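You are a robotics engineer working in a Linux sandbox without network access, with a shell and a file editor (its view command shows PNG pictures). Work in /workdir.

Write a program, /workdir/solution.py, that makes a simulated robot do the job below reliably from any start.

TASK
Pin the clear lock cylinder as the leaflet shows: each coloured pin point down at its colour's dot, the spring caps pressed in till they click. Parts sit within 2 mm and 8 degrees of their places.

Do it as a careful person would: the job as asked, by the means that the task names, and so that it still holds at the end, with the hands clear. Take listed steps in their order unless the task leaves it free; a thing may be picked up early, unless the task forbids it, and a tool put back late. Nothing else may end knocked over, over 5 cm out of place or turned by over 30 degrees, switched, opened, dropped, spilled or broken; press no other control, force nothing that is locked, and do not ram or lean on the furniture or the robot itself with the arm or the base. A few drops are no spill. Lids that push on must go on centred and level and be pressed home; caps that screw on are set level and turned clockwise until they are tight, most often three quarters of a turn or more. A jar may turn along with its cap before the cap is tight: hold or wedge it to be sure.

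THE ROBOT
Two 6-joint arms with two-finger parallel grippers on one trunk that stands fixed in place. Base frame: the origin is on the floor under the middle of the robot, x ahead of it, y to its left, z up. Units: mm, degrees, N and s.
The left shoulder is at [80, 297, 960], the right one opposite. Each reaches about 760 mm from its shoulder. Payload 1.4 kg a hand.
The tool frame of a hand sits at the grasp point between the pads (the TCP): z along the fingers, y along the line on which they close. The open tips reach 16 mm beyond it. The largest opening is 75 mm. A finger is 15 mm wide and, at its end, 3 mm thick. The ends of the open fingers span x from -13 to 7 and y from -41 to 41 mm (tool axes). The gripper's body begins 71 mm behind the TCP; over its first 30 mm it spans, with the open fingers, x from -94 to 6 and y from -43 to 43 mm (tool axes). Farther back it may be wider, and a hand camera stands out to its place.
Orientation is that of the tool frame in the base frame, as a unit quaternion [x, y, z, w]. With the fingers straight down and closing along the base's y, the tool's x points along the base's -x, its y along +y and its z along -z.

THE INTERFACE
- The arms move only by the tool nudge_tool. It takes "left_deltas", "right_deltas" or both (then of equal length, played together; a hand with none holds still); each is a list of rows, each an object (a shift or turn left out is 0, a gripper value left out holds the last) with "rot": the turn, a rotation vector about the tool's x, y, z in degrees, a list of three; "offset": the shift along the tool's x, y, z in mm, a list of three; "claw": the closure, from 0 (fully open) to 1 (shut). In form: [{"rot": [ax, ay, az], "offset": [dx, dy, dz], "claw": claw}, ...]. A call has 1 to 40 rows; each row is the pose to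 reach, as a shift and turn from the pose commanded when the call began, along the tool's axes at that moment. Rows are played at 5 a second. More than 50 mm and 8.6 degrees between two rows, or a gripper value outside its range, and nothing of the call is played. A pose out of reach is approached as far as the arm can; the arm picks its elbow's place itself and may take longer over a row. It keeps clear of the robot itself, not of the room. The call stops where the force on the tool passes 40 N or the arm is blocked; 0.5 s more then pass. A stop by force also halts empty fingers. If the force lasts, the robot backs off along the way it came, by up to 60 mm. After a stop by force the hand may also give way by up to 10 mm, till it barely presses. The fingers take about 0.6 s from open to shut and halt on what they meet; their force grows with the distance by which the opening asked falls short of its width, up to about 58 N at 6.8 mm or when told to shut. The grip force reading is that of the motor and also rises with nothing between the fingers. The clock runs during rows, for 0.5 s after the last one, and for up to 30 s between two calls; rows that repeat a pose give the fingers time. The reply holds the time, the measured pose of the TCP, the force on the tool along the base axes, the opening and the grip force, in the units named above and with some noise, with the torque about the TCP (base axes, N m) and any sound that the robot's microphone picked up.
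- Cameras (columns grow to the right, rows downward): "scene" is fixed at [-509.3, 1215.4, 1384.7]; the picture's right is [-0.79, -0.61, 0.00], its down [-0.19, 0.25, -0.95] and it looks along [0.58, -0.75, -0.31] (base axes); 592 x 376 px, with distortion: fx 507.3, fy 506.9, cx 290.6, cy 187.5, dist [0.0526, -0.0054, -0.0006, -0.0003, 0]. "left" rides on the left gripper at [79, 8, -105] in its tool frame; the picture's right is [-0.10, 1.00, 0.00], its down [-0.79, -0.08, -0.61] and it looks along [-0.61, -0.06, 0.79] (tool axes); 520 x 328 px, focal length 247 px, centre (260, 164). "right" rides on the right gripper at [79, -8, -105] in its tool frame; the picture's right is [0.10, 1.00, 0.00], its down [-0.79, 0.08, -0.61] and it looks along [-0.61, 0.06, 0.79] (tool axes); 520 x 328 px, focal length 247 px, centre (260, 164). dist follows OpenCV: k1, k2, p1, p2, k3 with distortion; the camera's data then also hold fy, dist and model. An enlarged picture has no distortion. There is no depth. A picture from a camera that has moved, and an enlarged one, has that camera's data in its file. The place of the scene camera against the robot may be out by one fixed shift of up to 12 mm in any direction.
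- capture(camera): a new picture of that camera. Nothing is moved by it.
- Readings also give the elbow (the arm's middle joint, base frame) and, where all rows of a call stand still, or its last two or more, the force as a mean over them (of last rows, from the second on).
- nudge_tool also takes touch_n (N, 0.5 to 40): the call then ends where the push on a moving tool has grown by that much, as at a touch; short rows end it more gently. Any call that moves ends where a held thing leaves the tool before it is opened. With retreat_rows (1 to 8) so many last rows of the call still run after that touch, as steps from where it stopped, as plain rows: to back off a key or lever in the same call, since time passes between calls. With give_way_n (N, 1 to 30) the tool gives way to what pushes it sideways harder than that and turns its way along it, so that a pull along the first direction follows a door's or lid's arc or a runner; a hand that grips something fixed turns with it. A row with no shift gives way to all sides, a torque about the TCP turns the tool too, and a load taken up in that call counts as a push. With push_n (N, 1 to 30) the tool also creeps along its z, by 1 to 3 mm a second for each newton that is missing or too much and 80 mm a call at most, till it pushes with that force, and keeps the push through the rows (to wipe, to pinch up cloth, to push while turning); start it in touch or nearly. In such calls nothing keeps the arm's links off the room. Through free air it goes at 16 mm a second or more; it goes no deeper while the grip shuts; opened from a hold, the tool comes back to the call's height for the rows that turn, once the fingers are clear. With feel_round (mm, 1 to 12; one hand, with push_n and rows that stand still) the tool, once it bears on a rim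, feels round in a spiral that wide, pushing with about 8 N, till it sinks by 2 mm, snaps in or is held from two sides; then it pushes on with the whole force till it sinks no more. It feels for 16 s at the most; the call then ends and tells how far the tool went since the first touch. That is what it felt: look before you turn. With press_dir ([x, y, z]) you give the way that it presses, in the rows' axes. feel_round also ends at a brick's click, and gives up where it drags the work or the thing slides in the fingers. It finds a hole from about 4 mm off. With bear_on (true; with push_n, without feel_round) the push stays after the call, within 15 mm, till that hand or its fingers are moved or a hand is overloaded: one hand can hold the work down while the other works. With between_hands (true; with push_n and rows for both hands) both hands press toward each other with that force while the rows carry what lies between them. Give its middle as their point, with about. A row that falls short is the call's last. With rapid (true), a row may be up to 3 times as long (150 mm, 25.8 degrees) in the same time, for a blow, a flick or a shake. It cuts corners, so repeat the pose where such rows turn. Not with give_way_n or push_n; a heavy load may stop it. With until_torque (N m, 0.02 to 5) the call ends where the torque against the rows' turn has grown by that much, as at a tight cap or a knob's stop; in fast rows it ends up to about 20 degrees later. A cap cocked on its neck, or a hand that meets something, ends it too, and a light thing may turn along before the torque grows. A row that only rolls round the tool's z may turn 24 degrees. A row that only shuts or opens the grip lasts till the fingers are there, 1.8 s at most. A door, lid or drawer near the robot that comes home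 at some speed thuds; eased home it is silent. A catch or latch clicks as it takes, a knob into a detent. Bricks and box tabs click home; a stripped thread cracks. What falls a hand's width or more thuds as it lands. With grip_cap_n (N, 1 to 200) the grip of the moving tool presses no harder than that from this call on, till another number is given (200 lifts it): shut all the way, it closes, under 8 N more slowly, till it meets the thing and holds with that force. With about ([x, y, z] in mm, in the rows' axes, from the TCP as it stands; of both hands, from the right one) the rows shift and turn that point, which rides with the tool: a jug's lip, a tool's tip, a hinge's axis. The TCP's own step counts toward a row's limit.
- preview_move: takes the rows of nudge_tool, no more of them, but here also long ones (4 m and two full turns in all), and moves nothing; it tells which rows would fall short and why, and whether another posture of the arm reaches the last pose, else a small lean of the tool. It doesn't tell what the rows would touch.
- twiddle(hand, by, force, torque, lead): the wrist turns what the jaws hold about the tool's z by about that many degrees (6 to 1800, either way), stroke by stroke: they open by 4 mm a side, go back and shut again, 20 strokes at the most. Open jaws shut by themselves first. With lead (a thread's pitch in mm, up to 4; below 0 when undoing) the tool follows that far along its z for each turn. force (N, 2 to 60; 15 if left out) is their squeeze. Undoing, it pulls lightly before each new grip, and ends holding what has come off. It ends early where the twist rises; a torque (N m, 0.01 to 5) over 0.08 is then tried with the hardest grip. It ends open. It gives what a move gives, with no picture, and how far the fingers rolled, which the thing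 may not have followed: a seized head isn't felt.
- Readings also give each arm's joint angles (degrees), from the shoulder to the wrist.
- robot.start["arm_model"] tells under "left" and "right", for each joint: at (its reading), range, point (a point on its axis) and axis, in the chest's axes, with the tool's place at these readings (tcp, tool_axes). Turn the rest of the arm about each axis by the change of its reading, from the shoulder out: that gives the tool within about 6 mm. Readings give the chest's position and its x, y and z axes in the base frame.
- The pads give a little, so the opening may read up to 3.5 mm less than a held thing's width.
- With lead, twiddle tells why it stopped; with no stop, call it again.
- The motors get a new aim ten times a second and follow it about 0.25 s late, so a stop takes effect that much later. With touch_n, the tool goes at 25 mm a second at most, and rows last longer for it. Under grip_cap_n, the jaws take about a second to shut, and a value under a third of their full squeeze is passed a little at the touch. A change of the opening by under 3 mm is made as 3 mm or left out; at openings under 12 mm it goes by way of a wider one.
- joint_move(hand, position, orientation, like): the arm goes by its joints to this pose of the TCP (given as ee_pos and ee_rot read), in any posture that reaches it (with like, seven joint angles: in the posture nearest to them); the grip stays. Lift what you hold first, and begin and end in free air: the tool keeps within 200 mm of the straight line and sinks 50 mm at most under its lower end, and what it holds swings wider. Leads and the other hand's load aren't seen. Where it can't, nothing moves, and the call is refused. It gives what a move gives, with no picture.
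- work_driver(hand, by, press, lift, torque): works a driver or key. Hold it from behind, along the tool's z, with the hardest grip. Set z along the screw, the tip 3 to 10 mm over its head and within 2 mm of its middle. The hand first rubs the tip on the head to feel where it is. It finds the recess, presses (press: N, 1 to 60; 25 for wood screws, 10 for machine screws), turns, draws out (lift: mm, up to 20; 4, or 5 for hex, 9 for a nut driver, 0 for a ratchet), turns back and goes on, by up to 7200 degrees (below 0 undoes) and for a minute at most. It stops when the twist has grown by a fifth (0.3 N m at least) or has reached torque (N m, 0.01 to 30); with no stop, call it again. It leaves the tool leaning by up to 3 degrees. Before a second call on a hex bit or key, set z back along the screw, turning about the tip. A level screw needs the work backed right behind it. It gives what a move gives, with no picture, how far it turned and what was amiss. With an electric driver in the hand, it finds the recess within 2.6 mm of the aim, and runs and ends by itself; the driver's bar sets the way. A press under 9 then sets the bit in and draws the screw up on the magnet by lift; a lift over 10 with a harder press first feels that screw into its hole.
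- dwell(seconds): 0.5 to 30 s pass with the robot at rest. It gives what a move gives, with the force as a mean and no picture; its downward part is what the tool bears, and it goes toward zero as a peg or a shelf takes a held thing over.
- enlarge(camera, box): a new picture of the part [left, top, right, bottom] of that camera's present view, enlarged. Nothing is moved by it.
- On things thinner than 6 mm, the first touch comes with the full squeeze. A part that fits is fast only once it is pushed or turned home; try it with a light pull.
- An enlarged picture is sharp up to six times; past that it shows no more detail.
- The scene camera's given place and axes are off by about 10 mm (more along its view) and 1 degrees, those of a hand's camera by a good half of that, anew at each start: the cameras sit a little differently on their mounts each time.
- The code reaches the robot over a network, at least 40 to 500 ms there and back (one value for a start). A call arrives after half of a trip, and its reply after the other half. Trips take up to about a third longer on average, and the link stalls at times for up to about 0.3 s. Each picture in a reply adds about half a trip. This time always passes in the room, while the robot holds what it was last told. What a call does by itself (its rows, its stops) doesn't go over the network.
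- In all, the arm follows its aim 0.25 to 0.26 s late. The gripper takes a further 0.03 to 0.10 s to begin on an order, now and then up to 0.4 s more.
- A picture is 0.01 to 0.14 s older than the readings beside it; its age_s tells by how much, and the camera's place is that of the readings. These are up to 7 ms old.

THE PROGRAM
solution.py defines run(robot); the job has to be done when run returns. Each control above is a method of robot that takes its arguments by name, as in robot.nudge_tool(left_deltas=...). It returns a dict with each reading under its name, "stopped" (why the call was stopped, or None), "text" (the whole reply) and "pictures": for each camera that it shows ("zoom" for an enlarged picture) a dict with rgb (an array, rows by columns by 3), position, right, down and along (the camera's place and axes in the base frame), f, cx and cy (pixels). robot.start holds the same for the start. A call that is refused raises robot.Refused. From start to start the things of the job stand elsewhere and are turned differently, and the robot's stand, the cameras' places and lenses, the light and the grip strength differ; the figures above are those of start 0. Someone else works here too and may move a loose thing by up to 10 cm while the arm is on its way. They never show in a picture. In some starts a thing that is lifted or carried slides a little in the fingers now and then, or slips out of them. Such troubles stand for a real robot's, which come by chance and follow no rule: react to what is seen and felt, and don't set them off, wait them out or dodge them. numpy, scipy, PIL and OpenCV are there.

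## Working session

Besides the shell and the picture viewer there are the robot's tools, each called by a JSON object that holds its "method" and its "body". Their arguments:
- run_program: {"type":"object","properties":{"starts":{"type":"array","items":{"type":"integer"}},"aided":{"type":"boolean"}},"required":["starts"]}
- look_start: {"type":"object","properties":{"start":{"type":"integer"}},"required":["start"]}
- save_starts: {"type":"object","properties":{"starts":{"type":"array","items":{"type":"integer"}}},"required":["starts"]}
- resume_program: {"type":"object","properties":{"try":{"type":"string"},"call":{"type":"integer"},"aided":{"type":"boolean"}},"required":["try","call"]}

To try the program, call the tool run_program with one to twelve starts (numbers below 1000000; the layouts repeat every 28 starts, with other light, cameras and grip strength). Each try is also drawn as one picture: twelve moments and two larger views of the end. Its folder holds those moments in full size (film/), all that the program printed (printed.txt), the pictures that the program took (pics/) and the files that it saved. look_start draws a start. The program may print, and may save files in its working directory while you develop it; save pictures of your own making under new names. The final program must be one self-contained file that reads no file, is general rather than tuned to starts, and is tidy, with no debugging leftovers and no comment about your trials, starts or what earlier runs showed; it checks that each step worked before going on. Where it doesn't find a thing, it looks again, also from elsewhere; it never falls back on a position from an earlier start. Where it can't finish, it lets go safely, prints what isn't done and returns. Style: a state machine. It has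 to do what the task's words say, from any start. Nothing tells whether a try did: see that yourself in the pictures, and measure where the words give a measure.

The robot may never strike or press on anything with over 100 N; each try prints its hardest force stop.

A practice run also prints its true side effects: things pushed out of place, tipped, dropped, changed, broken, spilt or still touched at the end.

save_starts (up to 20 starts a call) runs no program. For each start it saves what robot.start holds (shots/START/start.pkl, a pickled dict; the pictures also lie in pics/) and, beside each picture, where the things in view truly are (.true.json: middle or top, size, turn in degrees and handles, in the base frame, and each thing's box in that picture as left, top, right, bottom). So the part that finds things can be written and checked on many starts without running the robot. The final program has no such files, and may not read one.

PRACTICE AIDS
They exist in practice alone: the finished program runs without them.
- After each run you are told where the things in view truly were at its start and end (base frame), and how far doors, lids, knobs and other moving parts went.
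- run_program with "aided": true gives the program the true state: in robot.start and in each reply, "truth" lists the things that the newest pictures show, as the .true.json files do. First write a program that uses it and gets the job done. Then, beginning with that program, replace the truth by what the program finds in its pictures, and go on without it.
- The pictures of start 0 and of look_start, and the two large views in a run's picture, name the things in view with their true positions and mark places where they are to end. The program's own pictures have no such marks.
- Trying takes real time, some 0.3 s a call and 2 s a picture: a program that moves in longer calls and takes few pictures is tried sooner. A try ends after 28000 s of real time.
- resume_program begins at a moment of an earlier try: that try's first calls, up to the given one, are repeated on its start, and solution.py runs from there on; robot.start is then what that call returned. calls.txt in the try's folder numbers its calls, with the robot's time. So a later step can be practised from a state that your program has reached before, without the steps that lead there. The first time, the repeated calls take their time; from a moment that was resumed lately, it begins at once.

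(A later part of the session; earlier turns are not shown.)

```bash
cd /workdir; cat runs/010*9/out.txt | sed 's/  */ /g'; grep -v dq runs/010*4/out.txt | sed 's/  */ /g'
```

```text
#6 kit True
#6 0.87 [-446.64 294.19 212.23]
#8 left dq [-0.2 0.01 -0.05 -0.23 0.19 0. ] match 0.85 corr [-0.92 0.38 -1.27]
#11 left dq [ 0.09 0.4 0.03 0.23 -0.03 0.04] match 0.83 corr [0.46 0.02 0.9 ]
#14 left dq [-0.05 0.4 0.05 -0.09 0.12 -0.33] match 0.81 corr [ 0.31 -0.2 0.58]
#17 left dq [-0.08 -0.02 0.33 0.04 -0.08 -0.11] match 0.8 corr [ 0.88 0.41 -0.03]
#20 left dq [ 0.04 0.05 0.2 -0.35 0.02 0.1 ] match 0.88 corr [-0.74 -0.6 0.11]
#23 left dq [ 0.1 -0.07 -0.02 -0.06 0.17 -0.04] match 0.84 corr [-0.67 0.37 -0.01]
#26 left dq [ 0.04 0.3 -0. 0.25 -0.07 -0.05] match 0.9 corr [0.55 0.4 0.52]
#29 left dq [-0.03 0.23 -0.26 -0.3 0.02 -0.11] match 0.85 corr [-0.17 0.73 -0.17]
#32 left dq [-0.02 -0.23 0.43 -0.02 0.01 -0.07] match 0.88 corr [0.24 0.15 0.8 ]
#35 left dq [ 0.14 0.09 0.02 -0.35 -0.21 0.05] match 0.85 corr [-0.1 -0.21 0.03]
#36 [[ -0.02 -0.1 -0.27 -3.93 2.17 0.77]
 [ 0.76 1.03 -0.81 0.77 -0.33 -0.26]
 [-10.76 1.44 5.17 -0.02 -0.59 -0.33]
 [ -0. 0.06 -0.01 0.34 0.32 -0. ]
 [ -0.15 -0.04 -0.01 -0.04 -0.04 -0.06]
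 [ -0.04 -0. -0.01 -0.02 0.04 0.03]]
#40 glide [-0.31 0.06 -0.42] trim True 0 [-0.31 0.06 -0.42] seen [-1.06 0.62 -0.59 0.11 0.03 0.05] 0.61
#43 glide [-0.16 -0.2 -0.03] trim True 0 [-0.16 -0.2 -0.03] seen [-0.38 0.17 -0.26 -0.08 0.01 -0.08] 0.65
#46 glide [-0.43 -0.09 -0.06] trim True 0 [-0.43 -0.09 -0.06] seen [-0.6 0.11 -0.06 -0.17 0.03 0.43] 0.67
#49 glide [-0.09 -0.45 0.85] trim True 0 [-0.09 -0.45 0.85] seen [-0.07 -0.39 0.71 -0.03 -0.24 -0.02] 0.6
#53 glide [-0.78 -0.56 -0.76] trim True 1 [-0.33 0.28 -0.59] seen [-0.37 0.05 -0.58 0.16 -0.13 -0.13] 0.64
#56 glide [ 0.25 -0.35 0.37] trim True 0 [ 0.25 -0.35 0.37] seen [ 0.23 -0.33 0.34 -0.05 -0.35 -0.21] 0.58
#59 glide [ 0.44 -0.25 0.15] trim True 0 [ 0.44 -0.25 0.15] seen [ 0.37 -0.37 0.13 -0.11 -0.02 0.08] 0.62
#64 glide [ 0.9 -0.47 1.66] trim True 2 [-0.09 -0.18 -0.07] seen [ 0.39 0.06 0.25 0.13 -0.4 -0.12] 0.6
#68 kit True
#68 0.59 [-434.06 -309.96 231.06]
#70 right dq [ 0.04 -0.07 0.26 0.04 -0.1 0.12] match 0.71 corr [ 1.17 -1.93 2.68]
#73 right dq [ 0.07 0.4 -0.16 0.03 -0.11 0.03] match 0.75 corr [0.74 1.75 1.85]
#76 right dq [ 0.06 -0.2 0.49 -0.15 -0.14 -0.25] match 0.61 corr [-2.04 -0.01 -1.12]
#79 right dq [ 0.03 0.24 0.07 -0.08 -0.11 0.11] match 0.62 corr [0.2 2.44 0.81]
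#82 right dq [ 0.05 -0.03 0.12 0.03 -0.19 0.17] match 0.63 corr [ 0.5 0.35 -0.37]
#85 right dq [ 0.1 0.06 0.14 -0.07 -0.13 0.02] match 0.75 corr [ 0.1 -0.04 0.33]
#88 right dq [-0.02 0.15 0.1 0.06 0.15 -0.14] match 0.7 corr [-1.05 0.59 -0.99]
#91 right dq [-0.04 0.22 0.15 0.07 0.21 0.02] match 0.79 corr [-1.06 0.01 -0.08]
#94 right dq [-0.08 0.28 -0.18 0.01 0.19 -0.28] match 0.77 corr [-0.5 -0.05 0.46]
#97 right dq [ 0.03 0.15 0.04 0.07 0. -0.19] match 0.74 corr [-0.87 0.19 -0.15]
#98 [[ 0.04 -0.08 0.44 3.58 0.79 -0.42]
 [-0.22 -2.6 -3.71 -0.03 -0.28 0.17]
 [12.08 8.26 -8.83 -0.64 -0.79 -0.26]
 [-0. 0.06 0.11 0.36 0.49 -0. ]
 [-0.15 -0.08 0.01 -0.05 -0.06 -0.05]
 [-0.05 -0.01 -0.01 -0.06 -0.03 -0.02]]
#103 glide [1.51 0.83 1.31] trim True 1 [ 0.36 -0.11 1.07] seen [-0.38 -0.35 -0.33 -0.06 0.29 -0.14] 0.73
#106 glide [ 0.22 0.23 -0.63] trim True 0 [ 0.22 0.23 -0.63] seen [ 0.26 0.17 -0.86 -0.05 -0.05 -0.05] 0.73
#111 glide [1.28 0.42 1.98] trim True 2 [ 0.11 -0.03 -0.26] seen [-0.05 0.32 -0.2 0.33 -0.01 -0.21] 0.73
#116 glide [ 0.7 0.76 -0.02] trim True 2 [-0.17 -0.23 0.7 ] seen [-0.58 -0.15 0.33 -0.25 -0.11 0.25] 0.73
#120 glide [0.01 0.83 0.55] trim True 1 [0.47 0.27 0.48] seen [ 0.21 -0.02 0.04 -0.17 -0.29 -0.12] 0.71
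#127 glide [0.77 0.23 1.75] trim True 4 [0.23 0.18 0.16] seen [ 0.3 -0.19 -0.12 -0.02 -0.23 0.3 ] 0.72
#132 glide [ 0.85 0.5 -0.09] trim True 2 [ 0.28 0.25 -0.75] seen [-0.48 1.03 -0.85 0.27 0.23 -0.17] 0.7
#136 glide [ 2. -0.36 0.49] trim True 1 [ 0.43 -0.13 0.99] seen [ 0.54 -0.38 0.67 -0.07 0.18 -0.02] 0.77
calls 138 real 101 cpu 4
#6 kit True
#6 0.9 [-443.74 450.99 228.68]
#36 [[-0.01 -0.03 -0.23 0.86 -0.83 0.24]
 [-4.27 -1.13 -6.29 -0.57 0.02 0.55]
 [ 7.09 1. -8.42 0.15 -0.35 0.12]
 [ 0. 0.03 0.01 0.49 0.42 0. ]
 [-0.16 -0.05 0.01 -0.03 -0.07 -0.06]
 [ 0.01 0.03 0.02 -0.02 -0.01 0.04]]
Traceback (most recent call last):
 File "solution.py", line 820, in run
 try: main(R)
 ~~~~^^^
 File "solution.py", line 851, in run
 a.travel(a.solve(T),12)
 ~~~~~~~~^^^^^^^^^^^^^^^
 File "solution.py", line 732, in travel
 stride = max(max(norm(a[:3, 3] - b[:3, 3]) / pace, norm(turn_of(inv(a) @ b)) * 5 / pace)
 File "solution.py", line 732, in <genexpr>
 stride = max(max(norm(a[:3, 3] - b[:3, 3]) / pace, norm(turn_of(inv(a) @ b)) * 5 / pace)
 ~~~~~~~^^^^^^^^^^^^
 File "solution.py", line 62, in turn_of
 return np.degrees(Rotation.from_matrix(matrix[:3, :3]).as_rotvec())
 ~~~~~~~~~~~~~~~~~~~~^^^^^^^^^^^^^^^^
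 File "scipy/spatial/transform/_rotation.pyx", line 1159, in scipy.spatial.transform._rotation.Rotation.from_matrix
numpy.linalg.LinAlgError: SVD did not converge
calls 36 real 27 cpu 1
```

```bash
cd /workdir && ls -la . src my runs && wc -l src/*.py && cat src/a_base.py
```

```text
.:
total 72
drwxr-xr-x  8 agent agent  4096 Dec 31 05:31 .
drwxr-xr-x 22 root  root   4096 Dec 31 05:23 ..
drwxr-xr-x  2 agent agent  4096 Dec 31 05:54 my
drwxr-xr-x  2 agent agent  4096 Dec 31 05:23 pics
drwxr-xr-x 12 agent agent  4096 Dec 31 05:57 runs
drwxr-xr-x 36 agent agent  4096 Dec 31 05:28 shots
-rw-r--r--  1 agent agent 38204 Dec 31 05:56 solution.py
drwxr-xr-x  2 agent agent  4096 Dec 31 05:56 src
drwxr-xr-x  3 agent agent  4096 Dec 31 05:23 start0

my:
total 25180
drwxr-xr-x 2 agent agent    4096 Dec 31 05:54 .
drwxr-xr-x 8 agent agent    4096 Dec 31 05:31 ..
-rw-r--r-- 1 agent agent    1473 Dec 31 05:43 G.pkl
-rw-r--r-- 1 agent agent    1315 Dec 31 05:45 G4.pkl
-rw-r--r-- 1 agent agent   23196 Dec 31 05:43 T.pkl
-rw-r--r-- 1 agent agent   23738 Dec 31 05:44 T3.pkl
-rw-r--r-- 1 agent agent   23738 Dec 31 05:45 T4.pkl
-rw-r--r-- 1 agent agent 1373983 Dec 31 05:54 a.png
-rw-r--r-- 1 agent agent    8228 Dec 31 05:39 ba.py
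-rw-r--r-- 1 agent agent    2246 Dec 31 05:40 ba2.py
-rw-r--r-- 1 agent agent    3419 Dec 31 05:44 ba3.py
-rw-r--r-- 1 agent agent    2167 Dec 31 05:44 ba4.py
-rw-r--r-- 1 agent agent    1395 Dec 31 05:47 ba5.py
-rw-r--r-- 1 agent agent     558 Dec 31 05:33 jf.py
-rw-r--r-- 1 agent agent    3765 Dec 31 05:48 kf.py
-rw-r--r-- 1 agent agent     504 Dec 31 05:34 links.py
-rw-r--r-- 1 agent agent     465 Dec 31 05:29 m.py
-rw-r--r-- 1 agent agent 2191897 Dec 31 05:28 m_left_0.png
-rw-r--r-- 1 agent agent 2104693 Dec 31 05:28 m_left_18.png
-rw-r--r-- 1 agent agent  239551 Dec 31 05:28 m_left_27.png
-rw-r--r-- 1 agent agent 2304667 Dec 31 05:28 m_left_9.png
-rw-r--r-- 1 agent agent 2357291 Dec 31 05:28 m_right_0.png
-rw-r--r-- 1 agent agent 2155313 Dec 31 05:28 m_right_18.png
-rw-r--r-- 1 agent agent  236093 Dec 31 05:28 m_right_27.png
-rw-r--r-- 1 agent agent 2327992 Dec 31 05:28 m_right_9.png
-rw-r--r-- 1 agent agent 3265214 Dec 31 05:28 m_scene_0.png
-rw-r--r-- 1 agent agent 3338270 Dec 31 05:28 m_scene_18.png
-rw-r--r-- 1 agent agent  350239 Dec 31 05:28 m_scene_27.png
-rw-r--r-- 1 agent agent 3347660 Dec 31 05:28 m_scene_9.png
-rw-r--r-- 1 agent agent     762 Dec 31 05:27 mont.py
-rw-r--r-- 1 agent agent     899 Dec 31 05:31 reach.py
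-rw-r--r-- 1 agent agent     805 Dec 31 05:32 reach2.py
-rw-r--r-- 1 agent agent    2011 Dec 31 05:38 rough.py
-rw-r--r-- 1 agent agent    1859 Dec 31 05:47 t.py
-rw-r--r-- 1 agent agent     761 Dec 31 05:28 tab.py

runs:
total 48
drwxr-xr-x 12 agent agent 4096 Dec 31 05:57 .
drwxr-xr-x  8 agent agent 4096 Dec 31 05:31 ..
drwxr-xr-x  3 agent agent 4096 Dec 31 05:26 002_start1
drwxr-xr-x  4 agent agent 4096 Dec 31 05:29 004_start3
drwxr-xr-x  4 agent agent 4096 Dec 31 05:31 005_start3
drwxr-xr-x  4 agent agent 4096 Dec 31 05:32 006_start3
drwxr-xr-x  4 agent agent 4096 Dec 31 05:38 007_start4
drwxr-xr-x  4 agent agent 4096 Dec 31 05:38 007_start9
drwxr-xr-x  4 agent agent 4096 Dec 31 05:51 008_start3
drwxr-xr-x  4 agent agent 4096 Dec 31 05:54 009_start3
drwxr-xr-x  4 agent agent 4096 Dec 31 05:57 010_start4
drwxr-xr-x  4 agent agent 4096 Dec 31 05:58 010_start9

src:
total 68
drwxr-xr-x 2 agent agent  4096 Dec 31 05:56 .
drwxr-xr-x 8 agent agent  4096 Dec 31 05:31 ..
-rw-r--r-- 1 agent agent  6166 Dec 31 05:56 a_base.py
-rw-r--r-- 1 agent agent 15204 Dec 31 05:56 b_edges.py
-rw-r--r-- 1 agent agent 13206 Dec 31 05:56 d_arm.py
-rw-r--r-- 1 agent agent  1680 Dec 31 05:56 dev.py
-rw-r--r-- 1 agent agent  1445 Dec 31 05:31 kin0.py
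-rw-r--r-- 1 agent agent  1986 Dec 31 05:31 x0.py
-rw-r--r-- 1 agent agent  4217 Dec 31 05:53 x1.py
  178 src/a_base.py
  339 src/b_edges.py
  278 src/d_arm.py
   31 src/dev.py
   31 src/kin0.py
   40 src/x0.py
   82 src/x1.py
  979 total
"""Pins the clear teaching lock cylinder: core, key, key pins, driver pins, spring caps.

All places are in the kit's frame: the origin lies on the bench under the middle of the
board, x points away from the robot, y to its left, z up (mm, degrees). Each hand finds
itself in that frame by fitting the kit's fixed edges to its camera's pictures.
"""
import itertools

import cv2
import numpy as np
from scipy.spatial.transform import Rotation

# ---------------------------------------------------------------- the kit

MAT_Z = 10.8
BOARD = (-160, 140, -300, 340)
BENCH_FRONT = -210
HOLDERS = [(x, y) for x in (-118, -60, 25, 83) for y in (185, 240, 295)]
HOLDER_Z = 19
RACK = [(-122, 118 - 42 * k) for k in range(6)]
RACK_Z = 38
LOCK_X, LOCK_FRONT, LOCK_BACK, LOCK_TOP = -5, -25, 105, 129
BORE_Z, BORE_R = 59, 25.5
CHAMBERS = [85 - 18 * k for k in range(6)]
DOT_X, DOT_Z = -47, 23.2
CRADLE_X, KEY_X = -105, 82
PIN_LENGTH = dict(red=19, yellow=22, green=25, orange=28, blue=31, purple=34)
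LENGTH = dict(PIN_LENGTH, driver=20, cap=37)


def block(x, y, half_x, half_y, top, foot=0):
    return (x - half_x, y - half_y, foot, x + half_x, y + half_y, top)


HOLDER_BLOCKS = [block(x, y, 12, 12, HOLDER_Z) for x, y in HOLDERS]
RACK_BLOCK = block(-122, 13, 12, 117, RACK_Z)
POSTS = ([block(CRADLE_X + s * 28.7, y, 3.1, 5, 39) for s in (-1, 1) for y in (-242, -145)]
         + [block(KEY_X + s * 6.3, y, 3, 4, 40) for s in (-1, 1) for y in (-214, -110)])
PLINTH = block(LOCK_X, 40, 50, 80, 23)
TOWER = block(LOCK_X, 40, 14, 65, LOCK_TOP)

# ---------------------------------------------------------------- geometry

EX, EY, EZ = np.eye(3)
inv = np.linalg.inv


def norm(v):
    return np.linalg.norm(v, axis=-1)


def unit(v):
    v = np.asarray(v, float)
    return v / np.maximum(norm(v)[..., None], 1e-9)


def turn(vector):
    return cv2.Rodrigues(np.radians(np.asarray(vector, float)))[0]


def turn_of(matrix):
    return np.degrees(Rotation.from_matrix(matrix[:3, :3]).as_rotvec())


def pose(rotation=np.eye(3), at=(0, 0, 0)):
    frame = np.eye(4)
    frame[:3, :3], frame[:3, 3] = rotation, at
    return frame


def twist(six):
    return pose(turn(six[3:]), six[:3])


def shifted(frame, by):
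    return pose(at=by) @ frame


def apply(frame, points):
    return np.asarray(points) @ frame[:3, :3].T + frame[:3, 3]


def swing(a, b):
    """The least rotation that takes direction a to direction b."""
    axis = np.cross(a, b)
    return turn(unit(axis) * np.degrees(np.arctan2(norm(axis), np.dot(a, b))))


def angle(a, b):
    return np.degrees(np.arccos(np.clip(np.dot(unit(a), unit(b)), -1, 1)))


def heading(v):
    return np.degrees(np.arctan2(v[1], v[0]))


def between(a, b, share):
    return pose(turn(share * turn_of(b[:3, :3] @ a[:3, :3].T)) @ a[:3, :3],
                a[:3, 3] + share * (b[:3, 3] - a[:3, 3]))


def attitude(azimuth, tilt=0, lean=0):
    """Tool axes: the camera faces the azimuth, the fingers tilt toward it and lean to its left."""
    return (turn([0, 0, azimuth]) @ turn([lean, 0, 0]) @ np.diag([-1., 1, -1])
            @ turn([0, -tilt, 0]))


def ground(point):
    on_board = BOARD[0] < point[0] < BOARD[1] and BOARD[2] < point[1] < BOARD[3]
    return MAT_Z if on_board else 0.0


# ---------------------------------------------------------------- arm kinematics

JOINT_LOW = np.array([-140, -85, 21, -85, -84, -114.])
JOINT_HIGH = np.array([140, 114, 170, 85, 84, 114.])
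JOINT_AXIS = (2, 1, 1, 1, 2, 0)
JOINT_ZERO = (0, 0, 90, 0, 0, 0)
LINKS = ((0, 0, 0), (20, 0, 0), (0, 0, 264), (245, 0, 60), (74, 0, 0), (0, 0, 0))
FLANGE = pose(turn([0, 90, 0]), (166.3, 0, -44))
LINK_MASS = np.array([0, 1.47, .98, .47, .4, .7])
LINK_MIDDLE = ((0, 0, 0), (0, 0, 130), (120, 0, 55), (60, 0, 50), (35, 0, 0), (80, 0, 0))


def link_frames(q):
    frame, frames = np.eye(4), []
    for value, axis, zero, link in zip(q, JOINT_AXIS, JOINT_ZERO, LINKS):
        frame = frame @ pose(turn(np.eye(3)[axis] * (value - zero)), link)
        frames.append(frame)
    return np.array(frames)


def forward(q):
    """The tool's pose, seen from the first joint's axis at shoulder height."""
    return link_frames(q)[-1] @ FLANGE


def inverse(tool):
    """Joint angles for one tool pose or a stack of them; NaN where out of reach."""
    flange = tool @ inv(FLANGE)
    wrist, axes = flange[..., :3, 3], flange[..., :3, :3]
    first = np.arctan2(wrist[..., 1], wrist[..., 0])
    cos, sin = np.cos(first)[..., None], np.sin(first)[..., None]
    out = cos * axes[..., 0, :] + sin * axes[..., 1, :]
    side = cos * axes[..., 1, :] - sin * axes[..., 0, :]
    pitch = np.arctan2(-axes[..., 2, 0], out[..., 0])
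    reach = norm(wrist[..., :2]) - LINKS[1][0] - LINKS[4][0] * np.cos(pitch)
    rise = wrist[..., 2] + LINKS[4][0] * np.sin(pitch)
    upper, fore = norm(LINKS[2]), norm(LINKS[3])
    with np.errstate(invalid='ignore'):
        bend = np.arccos((reach**2 + rise**2 - upper**2 - fore**2) / (2 * upper * fore))
    second = np.arctan2(reach, rise) - np.arctan2(fore * np.sin(bend), upper + fore * np.cos(bend))
    third = bend + np.arctan2(LINKS[3][2], LINKS[3][0])
    return np.degrees(np.stack([first, second, third, pitch - second - third + np.pi / 2,
                                np.arcsin(np.clip(side[..., 0], -1, 1)),
                                np.arctan2(-side[..., 2], side[..., 1])], -1))


def joint_room(q):
    """Degrees left to the nearest joint limit; negative where the pose can't be had."""
    return np.nan_to_num(np.minimum(q - JOINT_LOW, JOINT_HIGH - q), nan=-99).min(-1)


def gravity_torque(q):
    frames = link_frames(q)
    middles = np.array([apply(f, m) for f, m in zip(frames, LINK_MIDDLE)])
    return np.array([np.cross(LINK_MASS[i:] @ (middles[i:] - f[:3, 3]), -9.81e-3 * EZ)
                     @ f[:3, JOINT_AXIS[i]] for i, f in enumerate(frames)])


def jacobian(q, point=(0, 0, 0)):
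    """Shift of a tool point and turn of the tool for one degree of each joint."""
    frames = link_frames(q)
    axes = frames[np.arange(6), :3, JOINT_AXIS]
    levers = apply(frames[-1] @ FLANGE, point) - frames[:, :3, 3]
    return np.vstack([np.radians(np.cross(axes, levers)).T, axes.T])
```

```bash
cd /workdir && cat src/b_edges.py
```

```text
# ---------------------------------------------------------------- pictures and edge fitting

FINGER_FACE = 6
FINGER_Z = np.array([16, 10, 0, -10, -20, -30, -40, -50, -60, -71.])
FINGER_THICK = np.array([1.5, 2.3, 3.2, 4.3, 6.7, 11.2, 15.7, 20, 24, 24.])
FINGER_BACK = np.array([-2.5, -7, -15, -23, -31, -41, -52, -70, -94, -94.])


class View:
    """One picture, with the camera's pose and the pixels that the hand hides."""

    def __init__(self, picture, camera=None, hidden=()):
        self.rgb = picture['rgb']
        self.f = picture['f']
        self.centre = np.array([picture['cx'], picture['cy']]) - .5
        self.size = np.array(self.rgb.shape[1::-1])
        self.camera = camera
        self.free = np.ones(self.rgb.shape[:2], np.uint8)
        for body in hidden:
            hull = cv2.convexHull(np.clip(self.pixels(body), -2e4, 2e4).astype(np.int32))
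            cv2.fillConvexPoly(self.free, hull, 0)

    @property
    def eye(self):
        return self.camera[:3, 3]

    def smooth(self):
        return cv2.GaussianBlur(self.rgb.astype(np.float32), (0, 0), .8)

    def pixels(self, local):
        return local[..., :2] / np.maximum(local[..., 2:], 1) * self.f + self.centre

    def project(self, points):
        return self.pixels((np.asarray(points) - self.eye) @ self.camera[:3, :3])

    def ray(self, pixel):
        flat = (np.asarray(pixel, float) - self.centre) / self.f
        return unit(np.concatenate([flat, np.ones_like(flat[..., :1])], -1) @ self.camera[:3, :3].T)

    def at_height(self, pixel, z):
        ray = self.ray(pixel)
        return self.eye + ray * ((z - self.eye[2]) / np.minimum(ray[..., 2], -1e-3))[..., None]

    def scale(self, point):
        """Pixels to the millimetre at a point."""
        return self.f / np.maximum((np.asarray(point) - self.eye) @ self.camera[:3, 2], 1)

    def shows(self, pixel, margin=3):
        inside = ((pixel > margin) & (pixel < self.size - 1 - margin)).all(-1)
        index = np.clip(pixel, 0, self.size - 1).astype(int)
        return inside & (self.free[index[..., 1], index[..., 0]] > 0)


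def sample(image, pixels):
    pixels = np.asarray(pixels, np.float32)
    flat = pixels.reshape(-1, 2)
    padded = np.resize(flat, (len(flat) // 512 + 1, 512, 2))
    values = cv2.remap(image, padded, None, cv2.INTER_LINEAR, borderMode=cv2.BORDER_REPLICATE)
    values = values.reshape(-1, *image.shape[2:])[:len(flat)]
    return values.reshape(*pixels.shape[:-1], *image.shape[2:])


def behind(points, eye, boxes):
    """Which points a box (low corner, high corner) hides from the eye."""
    boxes = np.asarray(boxes, float)
    way = (eye - points)[:, None] + 1e-9
    a = (boxes[:, :3] + .3 - points[:, None]) / way
    b = (boxes[:, 3:] - .3 - points[:, None]) / way
    near, far = np.minimum(a, b).max(2), np.maximum(a, b).min(2)
    return ((near < far) & (far > 0) & (near < 1)).any(1)


class Edges:
    """Points on a model's edges: place, tangent, brighter side and the two faces' normals."""

    def __init__(self):
        self.rows = np.zeros((0, 5, 3))

    def add(self, points, tangents, faces, bright=(0, 0, 0)):
        new = np.stack(np.broadcast_arrays(points, unit(tangents), bright, faces[0], faces[-1]), 1)
        self.rows = np.concatenate([self.rows, new])

    def line(self, a, b, count, faces, bright=(0, 0, 0)):
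        points = np.linspace(a, b, count + 2)[1:-1]
        self.add(points, np.subtract(b, a), faces, bright)

    def circle(self, middle, radius, normal, count, outside=0):
        a = np.arange(count)[:, None] * 2 * np.pi / count
        u = unit(np.cross(normal, (.3, .5, .8)))
        out = np.cos(a) * u + np.sin(a) * np.cross(normal, u)
        self.add(middle + radius * out, np.cross(normal, out), [normal], outside * out)

    def box(self, box, spacing, outside=0, uprights=0):
        x0, y0, _, x1, y1, z = box
        corners, sides = [(x0, y0), (x1, y0), (x1, y1), (x0, y1)], [-EY, EX, EY, -EX]
        for i in range(4):
            a, b = np.array([*corners[i], z]), np.array([*corners[i - 3], z])
            self.line(a, b, max(1, int(norm(a - b) / spacing)), [EZ, sides[i]], outside * sides[i])
            if uprights:
                self.line([*corners[i], MAT_Z + 5], a, uprights, [sides[i - 1], sides[i]])

    def facing(self, eye):
        toward = eye - self.rows[:, :1]
        return self.rows[((toward * self.rows[:, 3:]).sum(2) > 0).any(1), :3]


SCREENS = [*HOLDER_BLOCKS, RACK_BLOCK, *POSTS, PLINTH, TOWER, block(LOCK_X, 40, 29, 64, 78)]


def kit_edges():
    edges = Edges()
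    edges.box((BOARD[0] + 1, BOARD[2] + 1, 0, BOARD[1] - 1, BOARD[3] - 1, MAT_Z), 12, 1)
    for box in HOLDER_BLOCKS:
        edges.box(box, 8, -1)
    for box in [RACK_BLOCK, *POSTS]:
        edges.box(box, 8, -1, 4)
    for x, y in HOLDERS:
        edges.circle((x, y, HOLDER_Z), 6.5, EZ, 10, 1)
    for x, y in RACK:
        edges.circle((x, y, RACK_Z), 6.3, EZ, 8, 1)
    edges.box(PLINTH, 12)
    edges.box(TOWER, 6)
    for y in CHAMBERS:
        edges.circle((DOT_X, y, DOT_Z), 5, EZ, 12, -1)
        edges.circle((LOCK_X, y, LOCK_TOP), 6.3, EZ, 12)
    for y, normal in ((LOCK_FRONT, -EY), (LOCK_BACK, EY)):
        edges.circle((LOCK_X, y, BORE_Z), BORE_R, normal, 24)
        for s in (-1, 1):
            edges.line((LOCK_X + s * 14, y, 92), (LOCK_X + s * 14, y, LOCK_TOP), 7, [normal])
            edges.line((LOCK_X + s * 34, y, 23), (LOCK_X + s * 34, y, BORE_Z), 6, [normal])
    return edges


KIT_EDGES = kit_edges()


class Trace:
    """A rigid model's edges in one view. place(x) takes them into the camera's frame."""

    STEP = .5

    def __init__(self, view, image, rows, place, x):
        self.view, self.place = view, place
        frame = place(x)
        at = view.pixels(apply(frame, rows[:, 0]))
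        seen = view.shows(at)
        rows, self.at = rows[seen], at[seen]
        self.points = rows[:, 0]
        along = unit(view.pixels(apply(frame, rows[:, 0] + .1 * rows[:, 1])) - self.at)
        self.across, self.along = along[:, ::-1] * (1, -1), along
        bright = view.pixels(apply(frame, rows[:, 0] + .1 * rows[:, 2])) - self.at
        self.sign = np.sign((bright * self.across).sum(1)) * rows[:, 2].any(1)
        self.slopes = np.stack([self.offsets(x + .01 * e) / .01 for e in np.eye(len(x))], 1)
        self.image = image

    def offsets(self, x):
        moved = self.view.pixels(apply(self.place(x), self.points))
        return ((moved - self.at) * self.across).sum(1)

    def contrast(self, reach):
        """Edge strength across each point, from -reach to reach pixels."""
        steps = np.arange(-reach - self.STEP, reach + 1.1 * self.STEP, self.STEP)
        line = self.at[:, None] + self.across[:, None] * steps[:, None]
        values = sum(sample(self.image, line + k * self.along[:, None]) for k in (-1.2, 0, 1.2)) / 3
        strength = norm(values[:, 2:] - values[:, :-2])
        rising = values[:, 2:].max(2) - values[:, :-2].max(2)
        return strength * np.where(rising * self.sign[:, None] < 0, .1, 1)


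def best_guess(contrast, slopes, spread, reach, draws=500):
    """Searches the prior for the step that lays most points on edges."""
    rng = np.random.default_rng(0)
    ridge = np.maximum(contrast - .7 * cv2.blur(contrast, (17, 1)), 0)
    reward = (ridge / (ridge + 5)).astype(np.float32)
    pick = rng.permutation(len(slopes))[:260]
    reward, slopes = reward[pick], slopes[pick]
    root, rows = np.linalg.cholesky(spread), np.arange(len(pick))
    best = np.zeros((1, len(spread)))
    for width in (1, .5, .25, .12):
        tries = best[rng.integers(len(best), size=draws)]
        tries = np.vstack([best, tries + width * rng.normal(size=tries.shape)])
        blurred = cv2.GaussianBlur(reward, (0, 1), max(1, width * reach * .3), sigmaY=.1)
        index = np.rint((tries @ root.T @ slopes.T + reach) / Trace.STEP).astype(int)
        within = (index >= 0) & (index < reward.shape[1])
        score = (blurred[rows, np.clip(index, 0, reward.shape[1] - 1)] * within).mean(1)
        best = tries[np.argsort(.002 * (tries**2).sum(1) - score)[:12]]
    return root @ best[0]


def nearest_edges(contrast, reach):
    """For each point the offset of its edge and how much that edge counts."""
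    steps = np.arange(contrast.shape[1]) * Trace.STEP - reach
    left, middle, right = contrast[:, :-2], contrast[:, 1:-1], contrast[:, 2:]
    merit = np.sqrt(middle) * (middle >= left) * (middle > right) * np.exp(-(steps[1:-1] / reach)**2)
    rows, peak = np.arange(len(contrast)), merit.argmax(1)
    a, b, c = left[rows, peak], middle[rows, peak], right[rows, peak]
    fine = np.clip(.5 * (a - c) / np.minimum(a - 2 * b + c, -1e-6), -1, 1)
    return steps[peak + 1] + Trace.STEP * fine, np.clip((b - 3) / 10, 0, 1) * (merit.max(1) > 0)


def fit_edges(views, outline, place, spread, search=True, slack=.7):
    """Fits a model to edges in the views.

    x is the model's unknown step, with prior covariance spread; place(x, view) is the model's
    pose in the view's camera and outline(eye, x, view) its edges as seen from there.
    Returns x, the information that the pictures gave, and the share of points on edges.
    """
    x, images = np.zeros(len(spread)), [view.smooth() for view in views]

    def trace():
        traces = [Trace(view, image, outline(inv(place(x, view))[:3, 3], x, view),
                        lambda step, view=view: place(step, view), x)
                  for view, image in zip(views, images)]
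        return traces, np.concatenate([t.slopes for t in traces])

    traces, slopes = trace()
    if len(slopes) < 12:
        return x, np.zeros_like(spread), 0.
    doubt = np.percentile(np.sqrt((slopes @ spread * slopes).sum(1)), 80)
    if search and doubt > .8:
        reach = int(np.clip(3 * doubt, 3, 30))
        x = best_guess(np.concatenate([t.contrast(reach) for t in traces]), slopes, spread, reach)
    for reach in (4, 3, 2, 2):
        traces, slopes = trace()
        if len(slopes) < 12:
            return x, np.zeros_like(spread), 0.
        miss, trust = nearest_edges(np.concatenate([t.contrast(reach) for t in traces]), reach)
        step = np.zeros_like(x)
        for _ in range(3):
            left = miss - slopes @ step
            weight = trust / (1 + (left / (.5 * reach * slack))**2)**2 / slack**2
            information = slopes.T @ (slopes * weight[:, None])
            step = np.linalg.solve(information + inv(spread),
                                   slopes.T @ (weight * miss) - inv(spread) @ x)
        x = x + step
    return x, information, float(np.mean(np.sqrt(trust) * (np.abs(left) < 1.2 * slack)))


def fit_camera(views, camera, spread):
    """Corrects a camera's pose by the kit's fixed edges."""
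    def outline(eye, x, view):
        rows = KIT_EDGES.facing(eye)
        rows = rows[view.shows(view.pixels(apply(place(x, view), rows[:, 0])))]
        return rows[~behind(rows[:, 0], eye, SCREENS)]

    def place(x, view):
        return inv(camera @ twist(x))

    return fit_edges(views, outline, place, spread)


def round_spots(view):
    """Small ellipses in a picture: column, row, long diameter, and whether dark inside."""
    value = cv2.resize(view.smooth().max(2), None, fx=2, fy=2, interpolation=cv2.INTER_CUBIC)
    found = []
    for level in range(50, 240, 18):
        contours, nesting = cv2.findContours((value > level).astype(np.uint8), cv2.RETR_CCOMP,
                                             cv2.CHAIN_APPROX_NONE)
        for k, contour in enumerate(contours):
            if not 18 < len(contour) < 200:
                continue
            middle, axes, slant = cv2.fitEllipse(contour)
            if not 4 < min(axes) > max(axes) / 4:
                continue
            radii = norm((contour[:, 0] - middle) @ turn([0, 0, slant])[:2, :2] * 2 / axes)
            if np.abs(radii - 1).max() * min(axes) < 2.4:
                found.append((*(np.array(middle) - .5) / 2, max(axes) / 2, nesting[0, k, 3] >= 0))
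    found, spots = np.array(found).reshape(-1, 4), []
    while len(found):
        same = norm(found[:, :2] - found[0, :2]) < 2
        if same.sum() > 1:
            spots.append(np.median(found[same], 0))
        found = found[~same]
    return np.array(spots).reshape(-1, 4)


MARKS = np.array([(x, y, HOLDER_Z) for x, y in HOLDERS] + [(x, y, RACK_Z) for x, y in RACK]
                 + [(DOT_X, y, DOT_Z) for y in CHAMBERS], float)
MARK_IS_HOLE = MARKS[:, 0] != DOT_X


def find_kit(view):
    """The camera's pose from the kit's holes and dots, given only its rough height and slope."""
    spots, guesses = round_spots(view), {}
    alike = (spots[:, 3:] == MARK_IS_HOLE)
    loose = np.diag(1 / np.array([30, 30, 30, 4, 4, 4.])**2)
    for spot, mark in zip(*np.nonzero(alike)):
        start = shifted(view.camera, MARKS[mark] - view.at_height(spots[spot, :2], MARKS[mark, 2]))
        if not 7 < spots[spot, 2] * apply(inv(start), MARKS[mark])[2] / view.f < 18:
            continue
        x = np.zeros(6)
        for reach in (8, 8, 6, 4, 2):
            at, *moved = [view.pixels(apply(inv(start @ twist(x + .01 * e)), MARKS))
                          for e in np.eye(7, 6, -1)]
            i, j = np.nonzero(alike & (norm(spots[:, None, :2] - at) < reach))
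            if len(i) < 3:
                break
            slopes = ((np.stack(moved, -1) - at[..., None]) / .01)[j].reshape(-1, 6)
            x = x + np.linalg.solve(slopes.T @ slopes + loose,
                                    slopes.T @ (spots[i, :2] - at[j]).ravel() - loose @ x)
        if len(i) >= 7:
            guesses[tuple(i), tuple(j)] = start @ twist(x)
    best, best_share = None, .45
    for pairs in sorted(guesses, key=lambda pairs: -len(pairs[0]))[:4]:
        x, _, share = fit_camera([view], guesses[pairs], np.diag([2, 2, 2, .4, .4, .4])**2)
        if share > best_share:
            best, best_share = guesses[pairs] @ twist(x), share
    return best


def finger_slices(gap, margin=0.):
    """The corners of both fingers' cross-sections, tip first: [finger, slice, corner, xyz]."""
    return np.array([[[(x, side * y, z + margin * (z == FINGER_Z[0]))
                       for x in (back - margin, FINGER_FACE + margin)
                       for y in (gap / 2 - margin, gap / 2 + thick + margin)]
                      for z, thick, back in zip(FINGER_Z, FINGER_THICK, FINGER_BACK)]
                     for side in (-1, 1)])


def hand_hulls(gap, margin):
    """Convex pieces of the hand, in tool axes."""
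    body = np.array(list(itertools.product((-94, 9), (-48, 48), (-59, -100))), float)
    return [body] + [np.vstack(finger[k:k + 2]) for finger in finger_slices(gap, margin)
                     for k in range(len(FINGER_Z) - 1)]


def finger_edges(gap):
    """The fingers' outline as their own camera sees it."""
    edges = Edges()
    for side, finger in zip((-1, 1), finger_slices(gap)):
        for k in range(7):
            edges.line(finger[k, 3], finger[k + 1, 3], 5, [EX], side * EY)
        if gap > 50:
            edges.line(finger[0, 0], finger[0, 2], 5, [EX], EZ)
            for k in range(3):
                edges.line(finger[k, 0], finger[k + 1, 0], 5, [EX], EZ)
    return edges.rows[:, :3]
```

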